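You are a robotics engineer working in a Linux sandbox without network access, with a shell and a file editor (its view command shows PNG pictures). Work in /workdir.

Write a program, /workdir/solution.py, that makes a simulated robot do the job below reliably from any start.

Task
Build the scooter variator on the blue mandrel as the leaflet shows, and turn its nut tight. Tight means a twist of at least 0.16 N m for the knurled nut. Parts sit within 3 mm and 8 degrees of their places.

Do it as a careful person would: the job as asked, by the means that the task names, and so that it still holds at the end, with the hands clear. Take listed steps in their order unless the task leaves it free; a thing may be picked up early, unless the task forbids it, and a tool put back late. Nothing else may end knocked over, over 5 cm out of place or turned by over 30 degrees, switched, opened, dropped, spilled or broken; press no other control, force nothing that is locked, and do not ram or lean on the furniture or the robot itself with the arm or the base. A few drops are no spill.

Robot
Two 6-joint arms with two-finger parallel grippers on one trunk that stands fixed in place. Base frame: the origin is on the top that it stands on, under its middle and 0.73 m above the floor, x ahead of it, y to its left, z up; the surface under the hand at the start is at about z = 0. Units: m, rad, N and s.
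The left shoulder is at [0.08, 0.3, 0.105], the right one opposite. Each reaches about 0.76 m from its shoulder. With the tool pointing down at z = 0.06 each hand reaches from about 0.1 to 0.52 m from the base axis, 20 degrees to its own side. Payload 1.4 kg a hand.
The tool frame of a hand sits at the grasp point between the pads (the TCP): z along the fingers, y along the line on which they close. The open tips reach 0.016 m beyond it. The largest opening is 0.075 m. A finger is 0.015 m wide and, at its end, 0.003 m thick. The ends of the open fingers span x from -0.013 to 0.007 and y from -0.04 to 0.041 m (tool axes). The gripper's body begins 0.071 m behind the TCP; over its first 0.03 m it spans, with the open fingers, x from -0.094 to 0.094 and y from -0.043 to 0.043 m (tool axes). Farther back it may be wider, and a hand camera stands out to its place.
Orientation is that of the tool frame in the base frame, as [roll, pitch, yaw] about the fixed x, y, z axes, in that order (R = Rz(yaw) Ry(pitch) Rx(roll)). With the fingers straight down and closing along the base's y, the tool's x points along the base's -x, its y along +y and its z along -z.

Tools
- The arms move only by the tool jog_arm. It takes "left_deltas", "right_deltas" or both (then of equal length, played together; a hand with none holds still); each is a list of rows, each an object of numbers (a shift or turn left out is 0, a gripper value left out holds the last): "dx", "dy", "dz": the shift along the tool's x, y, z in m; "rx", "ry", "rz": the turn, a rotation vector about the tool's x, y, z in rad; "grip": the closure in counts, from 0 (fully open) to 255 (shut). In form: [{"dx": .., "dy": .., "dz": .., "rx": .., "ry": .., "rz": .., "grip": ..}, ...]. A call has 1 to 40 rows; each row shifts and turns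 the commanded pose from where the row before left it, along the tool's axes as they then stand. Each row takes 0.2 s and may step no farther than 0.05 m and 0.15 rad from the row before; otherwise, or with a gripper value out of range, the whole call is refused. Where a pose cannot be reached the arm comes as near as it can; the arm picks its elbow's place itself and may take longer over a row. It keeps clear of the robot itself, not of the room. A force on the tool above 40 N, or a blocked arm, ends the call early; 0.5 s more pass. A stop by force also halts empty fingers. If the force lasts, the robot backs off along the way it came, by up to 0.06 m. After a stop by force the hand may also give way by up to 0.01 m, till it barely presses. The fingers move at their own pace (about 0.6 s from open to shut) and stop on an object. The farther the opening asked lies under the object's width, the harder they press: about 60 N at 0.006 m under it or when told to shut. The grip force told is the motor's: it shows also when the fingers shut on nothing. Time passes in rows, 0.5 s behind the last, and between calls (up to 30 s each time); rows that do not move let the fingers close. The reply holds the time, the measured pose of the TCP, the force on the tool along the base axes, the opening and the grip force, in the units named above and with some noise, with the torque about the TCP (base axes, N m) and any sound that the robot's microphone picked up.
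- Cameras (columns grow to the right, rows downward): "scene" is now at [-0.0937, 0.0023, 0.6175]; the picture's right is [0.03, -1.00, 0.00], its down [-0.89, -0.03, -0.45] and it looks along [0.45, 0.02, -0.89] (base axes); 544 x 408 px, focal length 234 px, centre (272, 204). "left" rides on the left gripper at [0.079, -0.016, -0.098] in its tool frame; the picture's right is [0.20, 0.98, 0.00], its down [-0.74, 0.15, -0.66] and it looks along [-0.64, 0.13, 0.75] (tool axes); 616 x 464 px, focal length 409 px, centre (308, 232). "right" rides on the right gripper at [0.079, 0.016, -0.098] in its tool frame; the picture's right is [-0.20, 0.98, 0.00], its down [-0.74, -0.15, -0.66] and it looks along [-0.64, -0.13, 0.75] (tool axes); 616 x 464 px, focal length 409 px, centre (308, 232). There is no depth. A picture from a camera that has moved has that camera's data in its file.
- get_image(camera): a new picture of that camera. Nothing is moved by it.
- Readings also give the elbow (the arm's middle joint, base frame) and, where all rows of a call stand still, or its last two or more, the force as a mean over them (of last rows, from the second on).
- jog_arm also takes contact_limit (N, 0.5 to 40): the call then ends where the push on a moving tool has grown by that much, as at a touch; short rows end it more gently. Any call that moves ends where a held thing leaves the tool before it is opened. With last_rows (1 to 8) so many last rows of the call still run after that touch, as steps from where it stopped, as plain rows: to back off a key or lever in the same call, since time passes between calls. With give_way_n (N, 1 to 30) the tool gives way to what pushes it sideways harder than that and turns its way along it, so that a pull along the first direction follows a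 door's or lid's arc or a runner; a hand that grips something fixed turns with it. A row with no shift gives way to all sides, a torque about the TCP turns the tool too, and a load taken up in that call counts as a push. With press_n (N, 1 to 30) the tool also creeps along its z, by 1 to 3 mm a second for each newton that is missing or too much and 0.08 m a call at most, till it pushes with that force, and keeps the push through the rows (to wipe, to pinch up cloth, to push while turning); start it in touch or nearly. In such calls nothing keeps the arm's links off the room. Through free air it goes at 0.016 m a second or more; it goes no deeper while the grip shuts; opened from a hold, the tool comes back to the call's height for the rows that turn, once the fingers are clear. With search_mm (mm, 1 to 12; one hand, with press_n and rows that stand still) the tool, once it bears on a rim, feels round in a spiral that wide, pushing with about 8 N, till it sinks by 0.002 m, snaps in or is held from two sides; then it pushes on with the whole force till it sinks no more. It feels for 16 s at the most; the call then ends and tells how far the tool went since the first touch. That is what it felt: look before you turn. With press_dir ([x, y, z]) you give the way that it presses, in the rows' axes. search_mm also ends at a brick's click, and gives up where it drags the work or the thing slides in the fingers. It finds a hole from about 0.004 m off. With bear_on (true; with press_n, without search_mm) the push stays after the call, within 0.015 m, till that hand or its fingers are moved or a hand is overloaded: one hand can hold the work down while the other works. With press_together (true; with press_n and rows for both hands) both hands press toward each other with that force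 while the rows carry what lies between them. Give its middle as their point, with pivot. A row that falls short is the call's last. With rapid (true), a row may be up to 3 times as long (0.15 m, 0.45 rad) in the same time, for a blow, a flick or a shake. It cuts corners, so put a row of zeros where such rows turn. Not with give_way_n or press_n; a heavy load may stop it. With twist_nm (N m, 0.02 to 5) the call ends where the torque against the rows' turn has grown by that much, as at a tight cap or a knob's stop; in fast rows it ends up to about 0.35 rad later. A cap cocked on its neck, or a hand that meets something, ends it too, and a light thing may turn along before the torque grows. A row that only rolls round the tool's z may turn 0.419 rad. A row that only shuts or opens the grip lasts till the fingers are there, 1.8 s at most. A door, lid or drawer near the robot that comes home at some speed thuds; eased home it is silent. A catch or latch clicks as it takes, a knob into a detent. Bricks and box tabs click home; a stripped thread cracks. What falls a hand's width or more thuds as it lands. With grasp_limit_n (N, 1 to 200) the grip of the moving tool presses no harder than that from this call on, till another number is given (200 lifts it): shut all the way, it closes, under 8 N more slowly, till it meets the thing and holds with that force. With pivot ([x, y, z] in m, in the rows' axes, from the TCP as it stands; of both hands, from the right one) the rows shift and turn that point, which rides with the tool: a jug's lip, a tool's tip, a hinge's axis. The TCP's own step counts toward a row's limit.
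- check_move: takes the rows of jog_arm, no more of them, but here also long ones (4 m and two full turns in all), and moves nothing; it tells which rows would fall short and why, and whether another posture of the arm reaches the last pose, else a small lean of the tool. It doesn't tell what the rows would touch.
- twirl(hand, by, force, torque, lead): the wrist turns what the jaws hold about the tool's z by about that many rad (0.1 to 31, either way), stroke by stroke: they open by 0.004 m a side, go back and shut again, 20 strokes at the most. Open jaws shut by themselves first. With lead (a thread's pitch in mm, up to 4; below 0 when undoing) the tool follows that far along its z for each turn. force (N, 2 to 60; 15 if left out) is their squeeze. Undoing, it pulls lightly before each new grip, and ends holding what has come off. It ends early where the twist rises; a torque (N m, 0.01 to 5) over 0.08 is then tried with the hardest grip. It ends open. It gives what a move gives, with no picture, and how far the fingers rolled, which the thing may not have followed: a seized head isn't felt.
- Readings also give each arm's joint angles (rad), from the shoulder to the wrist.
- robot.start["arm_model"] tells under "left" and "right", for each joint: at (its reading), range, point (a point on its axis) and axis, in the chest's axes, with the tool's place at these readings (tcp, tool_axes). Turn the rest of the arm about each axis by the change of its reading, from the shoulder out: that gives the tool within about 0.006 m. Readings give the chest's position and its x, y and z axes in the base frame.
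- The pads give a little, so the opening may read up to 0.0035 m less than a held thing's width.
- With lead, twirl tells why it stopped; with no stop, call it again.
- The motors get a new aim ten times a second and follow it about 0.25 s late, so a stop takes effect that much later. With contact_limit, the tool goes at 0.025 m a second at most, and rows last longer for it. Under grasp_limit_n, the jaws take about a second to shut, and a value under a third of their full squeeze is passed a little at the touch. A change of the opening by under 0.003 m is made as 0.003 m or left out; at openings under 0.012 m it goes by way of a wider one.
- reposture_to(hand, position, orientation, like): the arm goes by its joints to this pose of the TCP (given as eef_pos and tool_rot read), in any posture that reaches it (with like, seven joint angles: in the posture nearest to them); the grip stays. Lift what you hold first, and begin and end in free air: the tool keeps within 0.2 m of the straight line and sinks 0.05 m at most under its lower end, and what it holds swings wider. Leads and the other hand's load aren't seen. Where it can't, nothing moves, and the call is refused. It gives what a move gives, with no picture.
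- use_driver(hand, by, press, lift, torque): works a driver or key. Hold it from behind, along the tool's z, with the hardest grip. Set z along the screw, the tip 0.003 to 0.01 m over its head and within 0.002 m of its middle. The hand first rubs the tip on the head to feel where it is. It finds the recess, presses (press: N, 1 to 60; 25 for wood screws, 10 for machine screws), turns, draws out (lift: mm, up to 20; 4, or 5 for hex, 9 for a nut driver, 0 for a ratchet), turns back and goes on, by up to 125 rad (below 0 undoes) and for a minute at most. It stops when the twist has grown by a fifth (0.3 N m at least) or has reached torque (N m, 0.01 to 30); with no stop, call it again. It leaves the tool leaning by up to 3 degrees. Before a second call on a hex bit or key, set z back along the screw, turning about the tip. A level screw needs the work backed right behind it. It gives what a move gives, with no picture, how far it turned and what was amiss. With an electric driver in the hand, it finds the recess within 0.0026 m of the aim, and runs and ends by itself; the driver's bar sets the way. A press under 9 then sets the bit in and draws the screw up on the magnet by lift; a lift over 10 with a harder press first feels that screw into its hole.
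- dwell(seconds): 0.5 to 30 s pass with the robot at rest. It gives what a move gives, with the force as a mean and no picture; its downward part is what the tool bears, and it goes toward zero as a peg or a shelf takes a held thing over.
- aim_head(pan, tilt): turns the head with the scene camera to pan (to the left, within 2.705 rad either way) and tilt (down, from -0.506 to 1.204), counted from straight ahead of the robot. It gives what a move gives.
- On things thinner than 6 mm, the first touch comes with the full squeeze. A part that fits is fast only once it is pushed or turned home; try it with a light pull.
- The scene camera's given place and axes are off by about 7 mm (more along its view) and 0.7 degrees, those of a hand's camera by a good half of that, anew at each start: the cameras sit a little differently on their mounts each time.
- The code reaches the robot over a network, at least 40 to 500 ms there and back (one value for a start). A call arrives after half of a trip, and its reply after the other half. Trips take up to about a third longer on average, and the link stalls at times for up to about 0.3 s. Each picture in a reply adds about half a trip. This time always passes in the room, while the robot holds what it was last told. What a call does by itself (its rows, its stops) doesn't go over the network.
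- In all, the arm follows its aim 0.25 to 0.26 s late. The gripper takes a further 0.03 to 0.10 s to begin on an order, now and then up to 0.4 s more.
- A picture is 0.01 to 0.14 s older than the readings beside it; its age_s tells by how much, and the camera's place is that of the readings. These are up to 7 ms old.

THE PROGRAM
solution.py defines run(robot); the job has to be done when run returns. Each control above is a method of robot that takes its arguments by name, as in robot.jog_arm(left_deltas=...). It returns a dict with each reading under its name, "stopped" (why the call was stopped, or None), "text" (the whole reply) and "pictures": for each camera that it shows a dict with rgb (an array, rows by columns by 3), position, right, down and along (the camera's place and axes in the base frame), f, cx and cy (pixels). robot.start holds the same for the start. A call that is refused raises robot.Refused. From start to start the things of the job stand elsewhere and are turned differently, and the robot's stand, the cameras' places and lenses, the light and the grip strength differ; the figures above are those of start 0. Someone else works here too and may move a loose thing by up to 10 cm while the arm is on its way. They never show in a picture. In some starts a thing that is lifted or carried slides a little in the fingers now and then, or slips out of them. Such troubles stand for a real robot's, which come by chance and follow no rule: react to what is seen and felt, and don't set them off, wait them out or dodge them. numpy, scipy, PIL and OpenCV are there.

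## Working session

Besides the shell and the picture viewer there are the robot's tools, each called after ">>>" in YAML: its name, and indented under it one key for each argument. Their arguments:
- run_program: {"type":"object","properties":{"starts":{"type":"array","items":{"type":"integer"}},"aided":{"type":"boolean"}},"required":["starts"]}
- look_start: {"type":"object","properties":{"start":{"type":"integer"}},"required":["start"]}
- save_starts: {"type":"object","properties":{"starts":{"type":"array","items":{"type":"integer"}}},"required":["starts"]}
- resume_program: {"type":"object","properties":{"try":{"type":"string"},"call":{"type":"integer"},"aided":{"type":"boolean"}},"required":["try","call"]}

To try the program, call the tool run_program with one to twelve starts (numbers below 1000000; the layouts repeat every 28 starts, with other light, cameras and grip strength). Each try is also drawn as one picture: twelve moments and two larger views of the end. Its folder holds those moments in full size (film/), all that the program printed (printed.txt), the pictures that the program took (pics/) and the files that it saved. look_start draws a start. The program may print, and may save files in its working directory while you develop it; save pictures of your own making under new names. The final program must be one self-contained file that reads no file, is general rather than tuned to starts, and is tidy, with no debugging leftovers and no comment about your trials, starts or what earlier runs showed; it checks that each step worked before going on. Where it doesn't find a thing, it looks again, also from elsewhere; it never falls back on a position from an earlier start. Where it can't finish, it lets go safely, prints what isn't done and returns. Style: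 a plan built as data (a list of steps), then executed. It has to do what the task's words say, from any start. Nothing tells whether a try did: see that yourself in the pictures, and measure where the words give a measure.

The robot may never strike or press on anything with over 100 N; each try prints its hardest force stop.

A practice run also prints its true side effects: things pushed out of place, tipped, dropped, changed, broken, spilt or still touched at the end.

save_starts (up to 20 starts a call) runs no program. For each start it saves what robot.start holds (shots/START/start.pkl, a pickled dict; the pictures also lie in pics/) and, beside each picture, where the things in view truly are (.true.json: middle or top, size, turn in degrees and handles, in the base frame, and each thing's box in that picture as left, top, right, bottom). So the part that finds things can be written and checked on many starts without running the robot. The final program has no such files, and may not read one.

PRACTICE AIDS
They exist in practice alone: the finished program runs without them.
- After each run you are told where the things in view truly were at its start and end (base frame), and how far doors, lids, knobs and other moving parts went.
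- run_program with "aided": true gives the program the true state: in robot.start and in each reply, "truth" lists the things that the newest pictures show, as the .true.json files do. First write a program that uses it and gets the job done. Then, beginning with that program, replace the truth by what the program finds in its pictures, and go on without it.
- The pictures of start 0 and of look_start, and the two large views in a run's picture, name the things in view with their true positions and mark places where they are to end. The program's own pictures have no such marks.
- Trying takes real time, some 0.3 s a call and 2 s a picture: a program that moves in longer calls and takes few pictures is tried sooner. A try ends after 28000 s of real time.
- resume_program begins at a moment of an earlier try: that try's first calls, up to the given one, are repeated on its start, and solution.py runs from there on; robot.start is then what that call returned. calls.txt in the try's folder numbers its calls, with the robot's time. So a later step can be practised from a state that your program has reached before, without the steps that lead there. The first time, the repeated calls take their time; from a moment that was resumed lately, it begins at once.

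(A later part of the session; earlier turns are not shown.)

```bash
cd /workdir && cat src/head.py src/a_geom.py src/b_shape.py src/c_kinds.py
```

```text
"""Builds the scooter variator on its mandrel and turns the nut tight.

The hand cameras first survey the bench; their pictures calibrate the arms, map the obstacles and show the parts.
The steps of PLAN then follow one another. Each is steered and checked by fitting the parts' edges to new pictures.
The left arm builds; the right arm fetches what the left one cannot take.
"""
import itertools
import os  #DEV
os.environ["OPENBLAS_NUM_THREADS"] = "1"  #DEV
from collections import namedtuple

import cv2
import numpy as np
from scipy import ndimage
from scipy.sparse import coo_matrix
from scipy.spatial import ConvexHull, cKDTree
from scipy.spatial.transform import Rotation

cv2.setNumThreads(1)
MM = 1e-3
DEG = np.pi / 180
UP = np.array([0.0, 0.0, 1.0])
DOWN = np.diag([-1.0, 1.0, -1.0])


class Trouble(Exception):
    """Something did not go as planned; the step may be tried again."""


# ---------------------------------------------------------------- geometry

def rot_x(a):
    c, s = np.cos(a), np.sin(a)
    return np.array([[1, 0, 0], [0, c, -s], [0, s, c]])


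def rot_y(a):
    c, s = np.cos(a), np.sin(a)
    return np.array([[c, 0, s], [0, 1, 0], [-s, 0, c]])


def rot_z(a):
    c, s = np.cos(a), np.sin(a)
    return np.array([[c, -s, 0], [s, c, 0], [0, 0, 1]])


def exp(vector):
    return cv2.Rodrigues(np.array(vector, float))[0]


def log(matrix):
    return Rotation.from_matrix(matrix).as_rotvec()


def norm(v):
    return np.linalg.norm(v, axis=-1)


def unit(v):
    return v / (norm(v)[..., None] + 1e-12)


def wrap(angle, period=2 * np.pi):
    return (angle + period / 2) % period - period / 2


def angle_between(a, b):
    return np.arccos(np.clip(unit(a) @ unit(b), -1, 1))


def bearing(v):
    return np.arctan2(v[..., 1], v[..., 0])


def distance_to_line(points, a, b):
    """How near the points come to the line from a to b."""
    share = np.clip((points - a) @ (b - a) / norm(b - a) ** 2, 0, 1)
    return norm(points - a - share[:, None] * (b - a)).min(initial=1.0)


def ring(radius, count, first=0.0):
    a = first + np.arange(count) * 2 * np.pi / count
    return radius * np.c_[np.cos(a), np.sin(a)]


class Pose:
    """A rigid transform, or an array of them: place p and axes R (as columns)."""

    def __init__(self, p=(0, 0, 0), R=np.eye(3)):
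        self.p, self.R = np.array(p, float), np.array(R, float)

    @staticmethod
    def stack(poses):
        return Pose([pose.p for pose in poses], [pose.R for pose in poses])

    def __getitem__(self, index):
        return Pose(self.p[index], self.R[index])

    def __matmul__(self, other):
        return Pose(self.p + (self.R @ other.p[..., None])[..., 0], self.R @ other.R)

    def __call__(self, points):
        return np.asarray(points) @ self.R.T + self.p

    def __sub__(self, other):
        return np.r_[self.p - other.p, log(self.R @ other.R.T)]

    def inv(self):
        return Pose(-self.p @ self.R, self.R.T)

    def shifted(self, shift):
        return Pose(self.p + shift, self.R)

    def raised(self, height):
        return self.shifted(height * UP)

    def nudged(self, twist):
        return Pose(self.p + twist[:3], exp(twist[3:]) @ self.R)

    def turned(self, angle, about):
        return Pose(about + rot_z(angle) @ (self.p - about), rot_z(angle) @ self.R)

    @property
    def yaw(self):
        return bearing(self.R[..., 0])


def spin(angle):
    return Pose(R=rot_z(angle))


class Hull:
    """A convex solid round some corners, which are given in mm."""

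    def __init__(self, *corners):
        self.corners = np.concatenate(corners) * MM
        self.planes = np.unique(ConvexHull(self.corners).equations.round(6), axis=0)

    def heights(self, points):
        return points @ self.planes[:, :3].T + self.planes[:, 3]

    def distance(self, points):
        return self.heights(points).max(1).min(initial=1.0)

    def hides(self, points, eye, margin):
        at_eye, at_points = self.heights(eye) - margin, self.heights(points) - margin
        crossing = at_eye / (at_eye - at_points + 1e-12)
        enter = np.where(at_points < at_eye, crossing, 0).max(1)
        leave = np.where(at_points < at_eye, 1, np.minimum(crossing, 1)).min(1)
        return enter < leave


def block(x, y, z):
    return np.array(list(itertools.product(x, y, z)), float)


def drum(radius, z, x=0.0, sides=12):
    return np.array([(x + a, b, c) for a, b in ring(radius / np.cos(np.pi / sides), sides) for c in z])
class Shape:
    """A solid that lies between a lower and an upper height map, with its sharp edges.

    It is built from turned profiles and prisms that are given in mm; it works in m.
    """

    CELL = 0.25

    def __init__(self, reach):
        self.reach = reach
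        self.grid = np.arange(-reach, reach + self.CELL, self.CELL, dtype=np.float32)
        self.low = np.full((len(self.grid),) * 2, 1e3, np.float32)
        self.high = -self.low
        self.points, self.tangents = np.zeros((0, 3)), np.zeros((0, 3))
        self.flanks = []
        self.spacing = max(0.9, reach / 25)

    def _fill(self, inside, low, high):
        kernel = np.ones((3, 3))
        self.low = np.minimum(self.low, cv2.dilate(np.float32(np.where(inside, low, 1e3)), kernel))
        self.high = np.maximum(self.high, cv2.erode(np.float32(np.where(inside, high, -1e3)), kernel))

    def _edge(self, points, tangents):
        self.points = np.r_[self.points, points * MM]
        self.tangents = np.r_[self.tangents, unit(tangents) + 0 * points]

    def _line(self, a, b):
        a, b = np.array(a, float), np.array(b, float)
        count = max(1, round(norm(b - a) / self.spacing))
        self._edge(a + (b - a) * ((np.arange(count) + 0.5) / count)[:, None], b - a)

    def circle(self, radius, z):
        x, y = ring(radius, max(30, round(2 * np.pi * radius / self.spacing))).T
        self._edge(np.c_[x, y, z + 0 * x], np.c_[-y, x, 0 * x])
        return self

    def turned(self, *profile):
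        """Adds a solid of revolution; the profile lists (radius, lower z, upper z) from the inside out."""
        radius, low, high = np.array(profile, float).T
        r = np.hypot(self.grid[:, None], self.grid)
        self._fill((r >= radius[0]) & (r <= radius[-1]), np.interp(r, radius, low), np.interp(r, radius, high))
        for z, outward in ((low, -1), (high, 1)):
            steps = np.c_[np.diff(radius), np.diff(z)]
            slope = np.r_[outward * np.pi / 2, bearing(steps), -outward * np.pi / 2]
            moves = np.r_[True, norm(steps) > 0, True]
            for k in np.flatnonzero(moves[:-1]):
                following = slope[k + 1 + np.argmax(moves[k + 1:])]
                if radius[k] > 0 and abs(following - slope[k]) > 0.4:
                    self.circle(radius[k], z[k])
            self.flanks += [(radius[k], z[k], z[k + 1]) for k in range(len(steps))
                            if steps[k, 0] == 0 and outward * steps[k, 1] < 0]
        self.flanks.append((radius[-1], low[-1], high[-1]))
        return self

    def prism(self, outline, low, high, turns=1, first=0.0):
        """Adds copies round the z axis of an upright prism; its faces may slope (one height per corner)."""
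        outline = np.array(outline, float)
        low, high = low + 0 * outline[:, 0], high + 0 * outline[:, 0]
        for turn in range(turns):
            xy = outline @ rot_z(first + 2 * np.pi * turn / turns)[:2, :2].T
            inside = np.zeros(self.low.shape, np.uint8)
            cv2.fillPoly(inside, [np.round((xy[:, ::-1] + self.reach) / self.CELL * 16).astype(np.int32)], 1, shift=4)
            planes = np.linalg.lstsq(np.c_[xy, np.ones(len(xy))], np.c_[low, high], rcond=None)[0].T
            self._fill(inside, *(a * self.grid[:, None] + b * self.grid + c for a, b, c in planes))
            for k in range(len(xy)):
                for z in (low, high):
                    self._line([*xy[k - 1], z[k - 1]], [*xy[k], z[k]])
                if angle_between(xy[k - 1] - xy[k - 2], xy[k] - xy[k - 1]) > 0.5:
                    self._line([*xy[k - 1], low[k - 1]], [*xy[k - 1], high[k - 1]])
        return self

    def done(self):
        """Derives the solid's size, its middle, a hull round it and points all over its skin."""
        self.radius, self.height = norm(self.points[:, :2]).max(), self.points[:, 2].max()
        self.middle = self.height / 2 * UP
        self.hull = Hull(drum(self.radius / MM, (0, self.height / MM)))
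        every = max(6, self.reach // 4)
        z = np.arange(0.5, self.height / MM, every * self.CELL)
        solid = (self.low[::every, ::every, None] < z) & (z < self.high[::every, ::every, None])
        i, j, k = np.nonzero(solid & ~ndimage.binary_erosion(solid))
        self.skin = np.r_[self.points, np.c_[self.grid[i * every], self.grid[j * every], z[k]] * MM]
        return self

    def contains(self, points):
        mm = points / MM
        cell = np.clip(((mm[..., :2] + self.reach) / self.CELL + 0.5).astype(int), 0, len(self.grid) - 1)
        i, j = cell[..., 0], cell[..., 1]
        return (mm[..., 2] > self.low[i, j] + 0.3) & (mm[..., 2] < self.high[i, j] - 0.3)

    def hides(self, points, eye):
        """Tells which points this solid hides from the eye; all in its own frame."""
        hidden = self.hull.hides(points, eye, 0.0)
        points = points[hidden]
        rays = unit(eye - points)
        size = np.hypot(self.radius, self.height / 2)
        nearest = ((self.middle - points) * rays).sum(1)
        begin = np.maximum(nearest - size, 0.8 * MM)
        along = begin[:, None] + (nearest + size - begin)[:, None] * np.linspace(0, 1, 64) ** 1.5
        hidden[hidden] = self.contains(points[:, None] + along[..., None] * rays[:, None]).any(1)
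        return hidden

    def outline(self, eye):
        """The edge points and tangents that are seen from the eye, with the silhouettes of round flanks."""
        points, tangents = [self.points], [self.tangents]
        for radius, a, b in self.flanks:
            if norm(eye[:2]) > 1.3 * radius * MM and abs(b - a) > 2:
                z = np.arange(min(a, b) + 0.7, max(a, b) - 0.3, self.spacing)
                for side in (-1, 1):
                    at = bearing(eye) + side * np.arccos(radius * MM / norm(eye[:2]))
                    points.append(np.c_[radius * np.cos(at) + 0 * z, radius * np.sin(at) + 0 * z, z] * MM)
                    tangents.append(np.tile(UP, (len(z), 1)))
        points, tangents = np.concatenate(points), np.concatenate(tangents)
        seen = ~self.hides(points, eye)
        return points[seen], tangents[seen]


def box(x0, x1, half_width):
    return [(x0, -half_width), (x1, -half_width), (x1, half_width), (x0, half_width)]


def slotted(x0, x1, half_width, slot_from, half_slot):
    return [(x0, -half_width), (x1, -half_width), (x1, -half_slot), (slot_from, -half_slot),
            (slot_from, half_slot), (x1, half_slot), (x1, half_width), (x0, half_width)]


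def notched_disc(radius, notch_from, half_notch):
    outline = []
    for k in range(3):
        arc = np.linspace(np.arcsin(half_notch / radius), 2 * np.pi / 3 - np.arcsin(half_notch / radius), 20)
        corners = [(notch_from, -half_notch), (notch_from, half_notch), *(radius * np.c_[np.cos(arc), np.sin(arc)])]
        outline += list(np.array(corners) @ rot_z(2 * np.pi * k / 3)[:2, :2].T)
    return outline
# ---------------------------------------------------------------- the parts

SHAFT_TOP = 0.13
SIDEWAYS, OVERTURNED = rot_x(90 * DEG), rot_x(180 * DEG)
Grip = namedtuple('Grip', 'tool width cost')


def grips(width, centre, closing, approach, pitches, depths, cost=0.0):
    """Grips across a width (mm) at a centre. They pitch about the closing line; the tips reach a depth past the centre."""
    axes = np.c_[np.cross(closing, approach), closing, approach]
    return [Grip(Pose(np.multiply(centre, MM), axes @ rot_y(-pitch * DEG)) @ Pose([0, 0, (depth - 15.5) * MM]),
                 width * MM, cost + 0.004 * abs(pitch - pitches[0]) + 0.06 * abs(depth - depths[0]))
            for pitch in pitches for depth in depths]


def from_above(width, height, depths, closing=(0, 1, 0), cost=0.0):
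    return grips(width, (0, 0, height), closing, -UP, (20, 10, 0, 30, 40, 50, -10, -20, -30, -40), depths, cost)


def all_round(width, centre, closing, depths, cost):
    """Grips from every side that is square to the closing line."""
    return [grip for pitch in range(0, 360, 15)
            for grip in grips(width, centre, closing, np.roll(closing, 1), (pitch,), depths, cost)]


def fin_grip(pitch):
    """A grip across three fins of the fixed pulley; the fingers' straight edges slant in under its rim."""
    axes = rot_y(-(90 + pitch) * DEG)
    return Grip(Pose([0.0492, 0, 0.009], axes) @ Pose([-0.008, 0, -0.0045]), 0.0445, 0.04 * abs(pitch - 47))


class Kind:
    """A sort of part.

    It looks the same when it is turned by its period about z, and also overturned if it is reversible.
    It is mostly found in one of its usual attitudes, but may fall into a rare one.
    It lies at one of its heights (mm), and weighs about so many newtons.
    """

    def __init__(self, name, shape, colour, grips=(), period=0, reversible=False, usual=(np.eye(3),), rare=(),
                 heights=(0,), weight=0.2):
        self.name, self.shape, self.colour, self.grips, self.period = name, shape.done(), colour, grips, period * DEG
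        self.usual, self.rare, self.heights, self.weight = usual, rare, np.multiply(heights, MM), weight
        self.large = shape.radius > 30 * MM
        self.likenesses = Pose.stack([self.centred(rot_z(angle * DEG) @ flip).shifted(shape.middle)
                                      for angle in np.arange(0, 360, period or 10)
                                      for flip in (np.eye(3), OVERTURNED)[:1 + reversible]])

    def centred(self, R):
        return Pose(-R @ self.shape.middle, R)

    def resting(self, R, xy=(0, 0), height=0.0):
        """The pose in which it lies with these axes on a level support."""
        pose = self.centred(R)
        return pose.shifted([*xy, height - pose(self.shape.points)[:, 2].min()])

    def settled(self, pose):
        """The pose into which it tips on the bench when it is let go."""
        ups = [R[2] @ like for R in self.usual + self.rare for like in self.likenesses.R]
        up = pose.R @ max(ups, key=lambda up: pose.R[2] @ up)
        return self.resting(exp(unit(np.cross(up, UP)) * angle_between(up, UP)) @ pose.R, pose(self.shape.middle)[:2])

    def stances(self, attitudes, xy, heights):
        step = min(15 * DEG, 3 * MM / self.shape.radius)
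        return [self.resting(rot_z(yaw) @ R, xy, height) for R in attitudes for height in heights for yaw in
                np.arange(0, self.period + 1e-6 if abs(R[2, 2]) > 0.5 else 2 * np.pi if self.period else np.pi, step)]


def tube(bore, radius, height, chamfer):
    return Shape(int(radius) + 2).turned((bore, 0, height), (radius - chamfer, 0, height),
                                         (radius, chamfer, height - chamfer))


MANDREL = Kind('mandrel', Shape(57).turned(
    (0, 0, 130), (5.05, 0, 130), (5.05, 0, 127.2), (5.9, 0, 127.2), (5.9, 0, 110), (6.95, 0, 108.3), (6.95, 0, 42.4),
    (15, 0, 42.4), (15, 0, 25), (53, 0, 25), (55, 0, 23)), 'blue')
FIXED_PULLEY = Kind(
    'fixed pulley', Shape(56).turned((7.15, 9, 21), (12, 9, 21), (54, 9, 11.5)).prism(box(26, 52, 1.2), 0, 9, 15), 'grey',
    [fin_grip(pitch) for pitch in (47, 43, 51, 55, 59)], period=24, heights=(25, 0), weight=2.9)
SHIM = Kind('shim', tube(7.4, 12, 4, 0.1), 'gold', from_above(24, 2, (4, 2.5, 1)), reversible=True, heights=(15, 0))
BOSS = Kind('boss', tube(7.2, 12, 34, 0.8), 'grey', from_above(24, 23, (8,)), reversible=True, rare=(SIDEWAYS,),
            weight=0.7)
SLIDING_PULLEY = Kind(
    'sliding pulley', Shape(56).turned((12.2, 0, 32), (16, 0.8, 32), (17, 1, 31), (17, 1, 12.5), (43, 6.6, 12.5),
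                                       (43, 6.6, 30.7), (45.5, 7.2, 30.7), (45.5, 7.2, 12.3), (54, 9, 12.3))
    .prism([(16.2, 0), (40.6, -14.1), (43, 0), (40.6, 14.1)], 12.5, 22, 6)
    .prism(box(32, 42.5, 8.1), 12.5, np.array([12.6, 24, 24, 12.6]), 6, 30 * DEG)
    .prism(box(36, 44, 1.75), 12.5, 47, 3), 'grey',
    [grip for angle in range(0, 120, 10) for grip in from_above(34, 28, (3,), rot_z(angle * DEG)[:, 1])], period=120,
    weight=2.8)
ROLLER = Kind(
    'roller', tube(2.3, 10, 15, 0.8).circle(7, 0).circle(7, 15), 'orange',
    grips(15, (0, 0, 7.5), UP, (1, 0, 0), (0,), (1.5, 0))
    + [grip for pitch in range(0, 180, 10) for grip in grips(20, (0, 0, 7.5), (0, 1, 0), -UP, (pitch,), (4, 2), 0.6)],
    reversible=True, usual=(SIDEWAYS, np.eye(3)), heights=(0, 7))
RAMP_PLATE = Kind(
    'ramp plate', Shape(43).turned((7.1, 0, 18), (13, 0, 18)).prism(notched_disc(41.4, 29.5, 6.8), 5, 7.5).circle(13, 7.5),
    'gold', [grip for angle in range(0, 120, 10) for grip in from_above(26, 14, (4, 2), rot_z(angle * DEG)[:, 1])], period=120,
    weight=1.0)
SLIDE = Kind(
    'slide', Shape(13).prism(slotted(-6, 6, 9.25, -0.5, 2.1), 8, 17).prism(slotted(-6, 6, 5.8, -0.5, 2.1), 0, 8), 'white',
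    [grip for side in (1, -1) for grip in from_above(18.5, 12.5, (2.5, 1), (0, side, 0))
     + all_round(18.5, (0, 0, 12), (0, side, 0), (0,), 0.5) + all_round(12, (0, 0, 10), (side, 0, 0), (2, 0), 1.0)],
    period=360, rare=(OVERTURNED, rot_y(90 * DEG), rot_y(-90 * DEG), SIDEWAYS, SIDEWAYS.T))
SPACER = Kind('spacer', tube(7.5, 13, 10, 0.3), 'grey', from_above(26, 5.5, (4, 2)), reversible=True, rare=(SIDEWAYS,))
NUT = Kind('nut', tube(6, 16, 14, 0.8), 'grey', from_above(32, 8, (5, 3)), reversible=True, rare=(SIDEWAYS,), weight=0.6)

PULLEY_REST = Kind('pulley rest', Shape(33).turned((0, 0, 44), (7, 0, 44), (7, 0, 25), (19, 0, 25), (19, 0, 8), (32, 0, 8)),
                   'wood')
SHIM_REST = Kind('shim rest', Shape(30).prism(box(-22, 22, 18), 0, 3).prism(box(-4.5, 4.5, 18), 3, 15), 'wood', period=180)
RACK = Kind('rack', Shape(82).prism(box(-72, 72, 36), 0, 8).prism(np.add(box(-72, 72, 2), (0, 10)), 8, 10, 2)
            .prism(np.add(box(-72, 72, 2), (0, 30)), 8, 10, 2), 'wood', period=180)

KIT = {MANDREL: 1, SLIDING_PULLEY: 1, FIXED_PULLEY: 1, RAMP_PLATE: 1, ROLLER: 6, SHIM: 1, NUT: 1, SPACER: 1, BOSS: 1,
       SLIDE: 3}


class Part:
    """A thing on the bench. It may be fitted to the stack, staged for the left arm, caught aloft on the stack, or lost."""

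    def __init__(self, kind, pose):
        self.kind, self.pose, self.score = kind, pose, 0.0
        self.fitted = self.staged = self.aloft = self.lost = False

    @property
    def middle(self):
        return self.pose(self.kind.shape.middle)

    def support(self):
        """The height of the usual support that it lies on."""
        lowest = self.pose(self.kind.shape.points)[:, 2].min()
        return self.kind.heights[abs(self.kind.heights - lowest).argmin()]

    def is_usual(self):
        return any(self.pose.R[2] @ (R[2] @ like) > 0.9 for R in self.kind.usual for like in self.kind.likenesses.R)
```

```bash
cd /workdir && cat src/d_arm.py src/e_view.py
```

```text
# ---------------------------------------------------------------- the arms

JOINTS_LOW = np.array([-2.583, -1.536, 0.035, -1.536, 0.25, -2.059])
JOINTS_HIGH = np.array([3.019, 2.059, 3.054, 1.536, 2.89, 2.059])
UPPER_ARM, FOREARM, FOREARM_BEND, WRIST_LINK = 0.264, np.hypot(0.245, 0.06), np.arctan2(0.06, 0.245), 0.074
WRIST_TO_TCP = np.array([0.044, 0.0, 0.1663])
JOINT_PLAY = np.array([0.007, 0.017, 0.018, 0.021, 0.019, 0.014])
USUAL_LAG = np.array([[-8, -26, -23, -23, -15, -12], [6, 17, 15, 21, 16, 13]]) * 1e-3
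STIFFNESS = np.array([80, 80, 80, 10, 10, 10])
SAG = np.array([[0, 5, 0, 0, 0, 0], [0, 2.8, 3.2, 0, 0, 0], [0, 1.4, 1.7, 4.5, 0, 0]]) * 1e-3
WIDEST = 0.075

TIPS = np.array([0.0, 0.0, 0.012])
FINGER_TIP = Hull(block((-6.7, 7.1), (0, 2), (15.5,)), block((-28, 7.3), (0, 6.3), (-13.5,)))
FINGER = Hull(block((-28, 7.3), (0, 6.3), (-13.5,)), block((-62, 7.4), (1, 22.5), (-52,)),
              block((-80, 7.4), (2, 25), (-71,)))
HAND = [Hull(block((-94, 8), (-46, 46), (-100, -71))), Hull(drum(35, (-200, -100), -44, 8)),
        Hull(block((-15, 102), (-32, 32), (-125, -92)))]


def sag(q):
    """How far the joints give under the arm's weight."""
    return np.sin(np.cumsum(q[..., 1:4], -1) - [0, FOREARM_BEND, 0]) @ SAG


class Arm:
    """One arm: its kinematics, corrected by the calibration, and moves that make up for the joints' friction."""

    def __init__(self, robot, name):
        self.robot, self.name = robot, name
        self.side = 1 if name == 'left' else -1
        self.base = np.array([0.06, 0.3 * self.side, 0.0])
        self.offsets, self.shift = np.zeros(6), np.zeros(3)
        self.lag = USUAL_LAG
        self.read(robot.start)
        self.command, self.first_joints, self.carried = self.q, self.q, np.zeros(6)
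        self.given_mount = self.nominal(self.q).inv() @ camera_pose(robot.start['pictures'][name])
        self.mount = self.rough_mount = self.given_mount
        self.bench_tint = None
        self.held = self.in_hand = self.width = None
        self.way_out, self.mishaps = [], []

    def links(self, q):
        """The places of the shoulder, the elbow, the forearm's end and the wrist."""
        angles = np.array([q[1], q[1] + q[2] - FOREARM_BEND, q[1] + q[2] + q[3]])
        lengths = np.array([UPPER_ARM, FOREARM, WRIST_LINK])
        r, z = np.cumsum([0.02, *lengths * np.sin(angles)]), np.cumsum([0.105, *lengths * np.cos(angles)])
        return self.base + np.c_[r * np.cos(q[0]), -self.side * r * np.sin(q[0]), z]

    def nominal(self, q):
        R = (rot_z(-self.side * q[0]) @ rot_y(q[1] + q[2] + q[3] - np.pi) @ rot_x(self.side * (q[4] - np.pi / 2))
             @ rot_z(self.side * q[5]) @ DOWN)
        return Pose(self.links(q)[-1] + R @ WRIST_TO_TCP, R)

    def nominal_joints(self, pose):
        """The joint angles for a pose or an array of poses; NaN where the arm is too short."""
        wrist = pose.p - pose.R @ WRIST_TO_TCP - self.base
        heading = bearing(wrist)
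        c, s, axes = np.cos(heading)[..., None], np.sin(heading)[..., None], pose.R @ DOWN
        ahead, aside = c * axes[..., 0, :] + s * axes[..., 1, :], c * axes[..., 1, :] - s * axes[..., 0, :]
        pitch = np.arctan2(ahead[..., 2], axes[..., 2, 2]) + np.pi
        r = norm(wrist[..., :2]) - 0.02 - WRIST_LINK * np.sin(pitch)
        z = wrist[..., 2] - 0.105 - WRIST_LINK * np.cos(pitch)
        cosine = (r * r + z * z - UPPER_ARM ** 2 - FOREARM ** 2) / (2 * UPPER_ARM * FOREARM)
        bend = np.arccos(np.where(abs(cosine) < 0.97, cosine, np.nan))
        shoulder = np.arctan2(r, z) - np.arctan2(FOREARM * np.sin(bend), UPPER_ARM + FOREARM * np.cos(bend))
        elbow = bend + FOREARM_BEND
        return np.stack([-self.side * heading, shoulder, elbow, pitch - shoulder - elbow,
                         np.pi / 2 - self.side * np.arcsin(np.clip(aside[..., 2], -1, 1)),
                         self.side * np.arctan2(aside[..., 0], aside[..., 1])], -1)

    def pose(self, q=None):
        """Where the tool truly is at these readings."""
        q = self.q if q is None else q
        return self.nominal(q + self.offsets + sag(q)).shifted(self.shift)

    def joints(self, pose):
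        q = self.nominal_joints(pose.shifted(-self.shift)) - self.offsets
        return q - sag(q)

    @staticmethod
    def leeway(q):
        """How far the joints are from their limits, less their play; negative where they cannot go."""
        return np.nan_to_num((np.minimum(q - JOINTS_LOW, JOINTS_HIGH - q) - JOINT_PLAY).min(-1), nan=-1.0)

    def read(self, reply):
        self.reading = Pose(reply[self.name + '_eef_pos'],
                            Rotation.from_euler('xyz', reply[self.name + '_tool_rot']).as_matrix())
        self.q, self.gap = self.nominal_joints(self.reading), reply[self.name + '_finger_gap']

    def rows(self, commands):
        """Rows of jog_arm that lead through these joint commands, and the command at the end of each."""
        rows, ends, last = [], [], self.command
        for command in commands:
            for count in itertools.count(1):
                between = np.linspace(last, command, count + 1)
                steps = [self.nominal(a).inv() @ self.nominal(b) - Pose() for a, b in zip(between, between[1:])]
                if all(norm(step[:3]) < 0.048 and norm(step[3:]) < 0.145 for step in steps):
                    break
            rows += [dict(zip(('dx', 'dy', 'dz', 'rx', 'ry', 'rz'), step.tolist())) for step in steps]
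            ends += list(between[1:])
            last = command
        return rows, ends

    def send(self, commands, **options):
        """Plays the commands; a stop that was asked for by an option is told in the reply, any other is a trouble."""
        rows, ends = self.rows(commands)
        for first in range(0, len(rows), 40):
            reply = self.robot.jog_arm(**{self.name + '_deltas': rows[first:first + 40]}, **options)
            self.read(reply)
            self.command = ends[first:first + 40][-1]
            if reply['stopped'] or 'out of reach' in reply['text']:
                self.regain_command(reply)
                if 'amount asked' in (reply['stopped'] or ''):
                    break
                raise Trouble(f"the {self.name} arm stopped: {reply['stopped'] or 'out of reach'}")
        if self.held and not self.is_holding():
            raise Trouble(f'the {self.held.kind.name} has slipped out')
        return reply

    def regain_command(self, reply):
        """After a call that ended early, makes the commanded pose a known one again."""
        self.command, self.carried = self.q, np.zeros(6)
        if 'commanded pose is now' not in reply['text']:
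            try:
                self.read(self.robot.reposture_to(hand=self.name, position=self.reading.p.tolist(),
                                                  orientation=reply[self.name + '_tool_rot']))
            except self.robot.Refused:
                pass

    def is_holding(self):
        return self.width - 5 * MM < self.gap < self.width + 4 * MM

    def burden(self, q):
        """How much farther the soft joints must be told to go to bear the held part."""
        if not self.held:
            return np.zeros(6)
        middle = self.in_hand(self.held.kind.shape.middle)
        rises = np.array([self.nominal(q + step)(middle)[2] for step in 1e-4 * np.eye(6)]) - self.nominal(q)(middle)[2]
        return self.held.kind.weight * rises / 1e-4 / STIFFNESS

    def commands(self, path):
        """Commands that lead each joint by its lag, in the way that it has to go, and these ways."""
        commands, command, ways, last = [], self.command - self.carried, np.zeros(6), self.q
        for q in path:
            moving = abs(q - last) > 0.0006
            ways, last = np.where(moving, np.sign(q - last), ways), np.where(moving, q, last)
            command = np.where(moving, q + self.lag[(ways > 0).astype(int), range(6)], command)
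            commands.append(np.clip(command + self.burden(q), JOINTS_LOW + 0.004, JOINTS_HIGH - 0.004))
        return commands, ways

    def follow(self, path, learn=0.0, rest=2, **options):
        """Moves through these joint readings; a short move through free air may teach the lags."""
        commands, ways = self.commands(path)
        before = self.q, self.command, self.lag.copy()  #DEV
        self.carried = self.burden(path[-1])
        reply = self.send(commands + commands[-1:] * rest, **options)
        joints(sys._getframe(1).f_code.co_name, self, before, path, commands, ways, learn, self.carried)  #DEV
        lag = self.command - self.carried - self.q
        surprise = learn * abs(ways) * np.clip(lag - self.lag[(ways > 0).astype(int), range(6)], -0.012, 0.012)
        self.lag = np.clip(self.lag + np.where([ways < 0, ways > 0], surprise, 0.5 * surprise),
                           USUAL_LAG - 0.018, USUAL_LAG + 0.018)
        return reply

    def line(self, goal, step):
        """The joint readings along a straight way to the goal."""
        here = self.pose()
        twist = goal - here
        count = int(max(norm(twist[:3]) / step, norm(twist[3:]) / 0.08)) + 1
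        path = self.joints(Pose.stack([here.nudged(twist * k / count) for k in range(1, count + 1)]))
        if self.leeway(path).min() < -0.03:
            raise Trouble(f'the {self.name} arm cannot reach')
        return list(path)

    def go_straight(self, goal, step=10 * MM, **options):
        return self.follow(self.line(goal, step), **options)

    def settle(self, goal, within=(1.2 * MM, 1.2 * MM), point=TIPS, tries=6, side=UP, anew=False, learn=0.4):
        """Lands the joints that are off, again and again, till a point of the tool reads as at the goal.

        The joints stick and slip, so each backs off and comes anew, as the tool comes from that side.
        The tolerances are those along the arm and across it.
        """
        q = self.joints(goal)
        if self.leeway(q) < -0.03:
            raise Trouble(f'the {self.name} arm cannot reach')
        descent = np.nan_to_num(q - self.joints(goal.shifted(6 * MM * unit(side))))
        ways = np.where(abs(descent) > 1e-3, np.sign(descent), 1)
        for attempt in range(tries):
            error = (goal(point) - self.pose()(point)) @ rot_z(-self.side * q[0])
            askew = (abs(q - self.q) > 0.012) | (anew and attempt == 0)
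            along, across = abs(error[0]) > within[0] or abs(error[2]) > 1.5 * MM, abs(error[1]) > within[1]
            off = askew | np.array([across, along, along, along, across, across])
            if not off.any():
                break
            back = np.where(off, q - ways * np.maximum(abs(descent), 0.01), self.q)
            self.follow([back, back, np.where(off, q, self.q)], learn)

    def grip(self, gap, **options):
        counts = int(np.clip(round(255 * (1 - gap / WIDEST)), 0, 255))
        self.read(self.robot.jog_arm(**{self.name + '_deltas': [{'grip': counts}]}, **options))

    def picture(self):
        return self.robot.get_image(camera=self.name)['pictures'][self.name]

    def look(self):
        return View(self.picture(), self)

    def clearance(self, q, gap, obstacles, load=None):
        """The room, up to 30 mm, between the obstacle points or the bench and the arm with its load (hull, in hand)."""
        tool = self.pose(q)
        near = (obstacles - tool.p) @ tool.R
        near = near[(near[:, 2] < (0.14 if load else 0.046)) & (abs(near[:, :2]) < 0.135).all(1)]
        beside = near[(abs(near[:, 1]) < gap / 2 + 0.055) & (near[:, 0] < 0.037) & (near[:, 2] < 0.046)]
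        beside[:, 1] = abs(beside[:, 1]) - gap / 2
        behind = near[near[:, 2] < -0.04]
        rooms = [30 * MM]
        for hull, points, allowance, reach in ([(FINGER_TIP, beside, 0, gap / 2), (FINGER, beside, 0.7 * MM, gap / 2)]
                                               + [(hull, behind, 4 * MM, 0) for hull in HAND]):
            lowest = tool.p[2] + min((hull.corners * [1, side, 1] + [0, side * reach, 0]).dot(tool.R[2]).min()
                                     for side in (1, -1))
            rooms.append(min(hull.distance(points), lowest) - allowance)
        if load:
            hull, in_hand = load
            rooms += [hull.distance(in_hand.inv()(near)), (tool @ in_hand)(hull.corners)[:, 2].min()]
        links = self.links(q + self.offsets)[1:] + self.shift
        high = obstacles[obstacles[:, 2] > links[:, 2].min() - 0.07]
        return min(rooms + [min(distance_to_line(high, a, b), b[2]) - 0.04 for a, b in zip(links, links[1:])])

    def load(self):
        return self.held and (self.held.kind.shape.hull, self.in_hand)

    def sweep(self, a, b, step):
        """Joint readings from a to b, no more than about a step apart at any point of the hand."""
        poses = [self.pose(q) for q in np.linspace(a, b, 5)]
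        length = sum(max(norm((y - x)[:3]), 0.27 * norm((y - x)[3:])) for x, y in zip(poses, poses[1:]))
        return list(np.linspace(a, b, int(length / step) + 2)[1:])

    def detours(self, a, b):
        """Lists of joint readings to pass on the way from a to b, the plainest first."""
        def lifted(q, by):
            return np.clip(q - by * np.array([0, 1, -0.25, 0, 0, 0]), JOINTS_LOW + 0.1, JOINTS_HIGH - 0.1)

        yield []
        for by in (0.15, 0.3, 0.5, 0.8):
            yield from ([lifted((a + b) / 2, 1.5 * by)], [lifted(a, by)], [lifted(b, by)],
                        [lifted(a, by), lifted(b, by)])
        chance = np.random.default_rng(0)
        for _ in range(150):
            yield [lifted(q + chance.normal(0, 0.25, 6), chance.uniform(0, 0.9)) for q in (a, b)]

    def travel(self, goal, obstacles, room=18 * MM):
        """Goes to these joint readings on a way that keeps clear of the obstacles."""
        ends = [(self.pose(q), self.clearance(q, self.gap, obstacles, self.load())) for q in (self.q, goal)]

        def is_clear(q):
            here = self.pose(q)
            need = min(room, *(has - 1.5 * MM + 0.12 * norm(here.p - end.p) for end, has in ends))
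            return self.clearance(q, self.gap, obstacles, self.load()) >= need

        for vias in self.detours(self.q, goal):
            legs = list(zip([self.q] + vias, vias + [goal]))
            if all(is_clear(q) for a, b in legs for q in self.sweep(a, b, 15 * MM)):
                path = [q for a, b in legs for q in self.sweep(a, b, 34 * MM) + [b]]
                path[-2] = 0.8 * path[-1] + 0.2 * (path[-3] if len(path) > 2 else self.q)
                rows = self.rows(self.commands(path)[0])[0]
                if 'every row' in self.robot.check_move(**{self.name + '_deltas': rows[:40]})['text']:
                    return self.follow(path, rest=3)
        raise Trouble(f'the {self.name} arm finds no free way')

    def posture(self, heading, radius, height, lean):
        """The joint readings for a tool that leans outward at this place."""
        return self.joints(Pose(self.base + rot_z(heading) @ [radius, 0, height], rot_z(heading) @ rot_y(-lean) @ DOWN))

    def rise(self):
        """Lifts the hand straight up from where it starts."""
        out = self.pose().p - self.base
        self.go_straight(self.pose(self.posture(bearing(out), norm(out[:2]), 0.24, 35 * DEG)), 20 * MM)

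    def park(self, obstacles):
        q = self.posture(self.side * 50 * DEG, 0.27, 0.3, 40 * DEG)
        if abs(q - self.q).max() > 0.1:
            self.travel(q, obstacles)

    def viewpoint(self, target, distance, heading, tilt, roll):
        """The joint readings at which the camera sees the target past the fingers, along a ray tilted from plumb."""
        ray = unit(self.mount.R @ [0, -0.27, 1])
        across = unit(np.cross(ray, [1, 0, 0]))
        in_tool = np.c_[np.cross(across, ray), across, ray]
        ahead = bearing(target - self.base)
        in_room = rot_z(ahead + heading) @ rot_y(-tilt) @ rot_z(roll - heading) @ DOWN
        R = in_room @ in_tool.T
        return self.joints(Pose(target - distance * in_room[:, 2] - R @ self.mount.p, R))
# ---------------------------------------------------------------- pictures

FAINT_EDGE = 0.03 ** 2


def camera_pose(picture):
    axes = np.c_[picture['right'], picture['down'], picture['along']]
    return Pose(picture['position'], Rotation.from_matrix(axes).as_matrix())


def fade(x, none, full):
    return np.clip((x - none) / (full - none), 0, 1)


def tint(rgb):
    """Red over green, green over blue, and the brightness; all as logarithms."""
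    return cv2.transform(cv2.log(np.float32(rgb) + 6), np.array([[1, -1, 0], [0, 1, -1], [1 / 3] * 3]))


COLOURS = dict(
    bench=lambda red, yellow, light: (fade(abs(red - 0.25 * yellow), 0.11, 0.06) * fade(abs(yellow - 0.08), 0.26, 0.17)
                                      * fade(abs(light + 0.15), 0.95, 0.75)),
    grey=lambda red, yellow, light: fade(red, -0.08, -0.16) * fade(abs(yellow + 0.19), 0.26, 0.16),
    white=lambda red, yellow, light: fade(red, -0.05, -0.12) * fade(abs(yellow + 0.1), 0.25, 0.15) * fade(light, 0, 0.4),
    gold=lambda red, yellow, light: fade(yellow - 1.3 * red, 0.2, 0.33) * fade(red, 0.3, 0.2),
    wood=lambda red, yellow, light: fade(abs(red - 0.25 * yellow), 0.11, 0.06) * fade(light + 2 * yellow, 0.2, 0.45),
    orange=lambda red, yellow, light: fade(red, 0.18, 0.35),
    blue=lambda red, yellow, light: fade(yellow + red, -0.65, -0.9))


class View:
    """A picture with the true pose of its camera; a hand's picture also knows the arm's readings."""

    def __init__(self, picture, arm=None):
        self.rgb, self.f = np.asarray(picture['rgb'], np.uint8), picture['f']
        self.centre = np.array([picture['cx'], picture['cy']]) - 0.5
        self.size = np.array(self.rgb.shape[1::-1])
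        self.camera, self.arm = camera_pose(picture), arm
        self.bench_tint = arm and arm.bench_tint
        if arm:
            self.q, self.gap = arm.q, arm.gap
            self.place(arm.pose(self.q))

    def place(self, tool):
        self.tool, self.camera = tool, tool @ self.arm.mount

    def project(self, points):
        local = (points - self.camera.p) @ self.camera.R
        return self.f * local[..., :2] / np.maximum(local[..., 2:], 0.01) + self.centre

    def rays(self, pixels):
        """Unit rays through these pixels, in the camera's axes."""
        return unit(np.c_[(pixels - self.centre) / self.f, np.ones(len(pixels))])

    def fingers(self):
        """The hulls of the fingers with their poses; one finger is the mirror image of the other."""
        return [(hull, self.tool @ Pose([0, side * self.gap / 2, 0], np.diag([1, side, 1])))
                for side in (1, -1) for hull in (FINGER_TIP, FINGER)] if self.arm else []

    def shows(self, points, margin=0.7 * MM):
        """Tells which points lie in the picture and are not behind the fingers."""
        pixels = self.project(points)
        seen = (pixels > 3).all(1) & (pixels < self.size * [1, 0.82 if self.arm else 1] - 4).all(1)
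        for hull, pose in self.fingers():
            seen &= ~hull.hides(pose.inv()(points), pose.inv()(self.camera.p), margin)
        return seen

    def clear_pixels(self):
        """A mask of the pixels that show nothing of the hand."""
        mask = np.ones(self.rgb.shape[:2], np.uint8)
        for hull, pose in self.fingers():
            cv2.fillConvexPoly(mask, cv2.convexHull(self.project(pose(hull.corners)).astype(np.int32)), 0)
            mask[int(0.84 * self.size[1]):] = 0
        return cv2.erode(mask, np.ones((21, 21)))

    def colours(self, *names):
        """How much each pixel has these colours, which are judged against the bench's."""
        channels = [channel - bench for channel, bench in zip(cv2.split(tint(cv2.blur(self.rgb, (3, 3)))), self.bench_tint)]
        return [COLOURS[name](*channels) for name in names]

    def tint_at(self, points):
        column, row = self.project(points[self.shows(points)]).round().astype(int).T
        return tint(self.rgb)[row, column]

    def from_above(self, image, grid, height):
        """The image as it falls on a level grid at this height."""
        to_camera = self.camera.R.T @ np.c_[[0, grid.cell, 0], [grid.cell, 0, 0], [*grid.corner, height] - self.camera.p]
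        to_pixels = np.array([[self.f, 0, self.centre[0]], [0, self.f, self.centre[1]], [0, 0, 1]]) @ to_camera
        warped = cv2.warpPerspective(image, to_pixels, grid.shape[::-1], flags=cv2.INTER_LINEAR | cv2.WARP_INVERSE_MAP)
        rows, columns = np.ogrid[:grid.shape[0], :grid.shape[1]]
        return warped * (to_camera[2, 0] * columns + to_camera[2, 2] > -to_camera[2, 1] * rows)


class Grid:
    """Level cells over a stretch of the bench."""

    def __init__(self, corner, size, cell):
        self.corner, self.cell, self.shape = np.array(corner), cell, tuple(int(s / cell) for s in size)
        self.xy = self.corner + cell * np.dstack(np.indices(self.shape))


class Edges:
    """The strength and the direction of the edges in a piece of a picture."""

    def __init__(self, view, points, margin):
        pixels = view.project(points)
        self.corner = np.clip(pixels.min(0) - margin, 0, view.size - 8).astype(int)
        far = np.clip(pixels.max(0) + margin, self.corner + 8, view.size).astype(int)
        piece = cv2.GaussianBlur(np.float32(view.rgb[self.corner[1]:far[1], self.corner[0]:far[0]]), (0, 0), 0.6)
        light = 8 * (cv2.GaussianBlur(piece.mean(-1), (0, 0), 3) + 40)
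        x, y = cv2.Sobel(piece, -1, 1, 0), cv2.Sobel(piece, -1, 0, 1)
        tensor = np.dstack([(x * x - y * y).sum(-1), 2 * (x * y).sum(-1), (x * x + y * y).sum(-1)])
        self.tensor = tensor / light[..., None] ** 2

    def sample(self, image, pixels, normals):
        """The part of the image's edges that runs across the normals, and its last channel."""
        x, y = normals.T[..., None]
        values = cv2.remap(image, np.float32(pixels - self.corner), None, cv2.INTER_LINEAR)
        return values[..., 0] * (x * x - y * y) + values[..., 1] * 2 * x * y, values[..., 2]

    def softened(self, blur):
        return cv2.GaussianBlur(self.tensor / (self.tensor[..., 2:] + 2 * FAINT_EDGE), (0, 0), blur)

    def nearest(self, pixels, normals, reach):
        """How far along its normal each pixel is from a fitting edge, and how good that edge is."""
        steps = np.arange(-reach - 0.5, reach + 0.6, 0.5)
        across, total = self.sample(self.tensor, pixels[:, None] + steps[:, None] * normals[:, None], normals)
        strength = np.sqrt(np.maximum(across + total, 0))
        before, here, after = (strength[:, :-2], strength[:, 1:-1], strength[:, 2:])
        quality = (here > before) * (here >= after) * np.maximum(across / (total + FAINT_EDGE), 0)[:, 1:-1] ** 2
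        quality = quality * np.exp(-(1.2 * steps[1:-1] / reach) ** 2)
        rows, best = np.arange(len(pixels)), quality.argmax(1)
        around = np.clip(best[:, None] + np.arange(-1, 4), 0, len(steps) - 1)
        peak = strength[rows[:, None], around]
        peak = np.maximum(peak - 0.6 * peak[:, 2:3], 0) + 1e-9
        return (peak * steps[around]).sum(1) / peak.sum(1), quality[rows, best]
```

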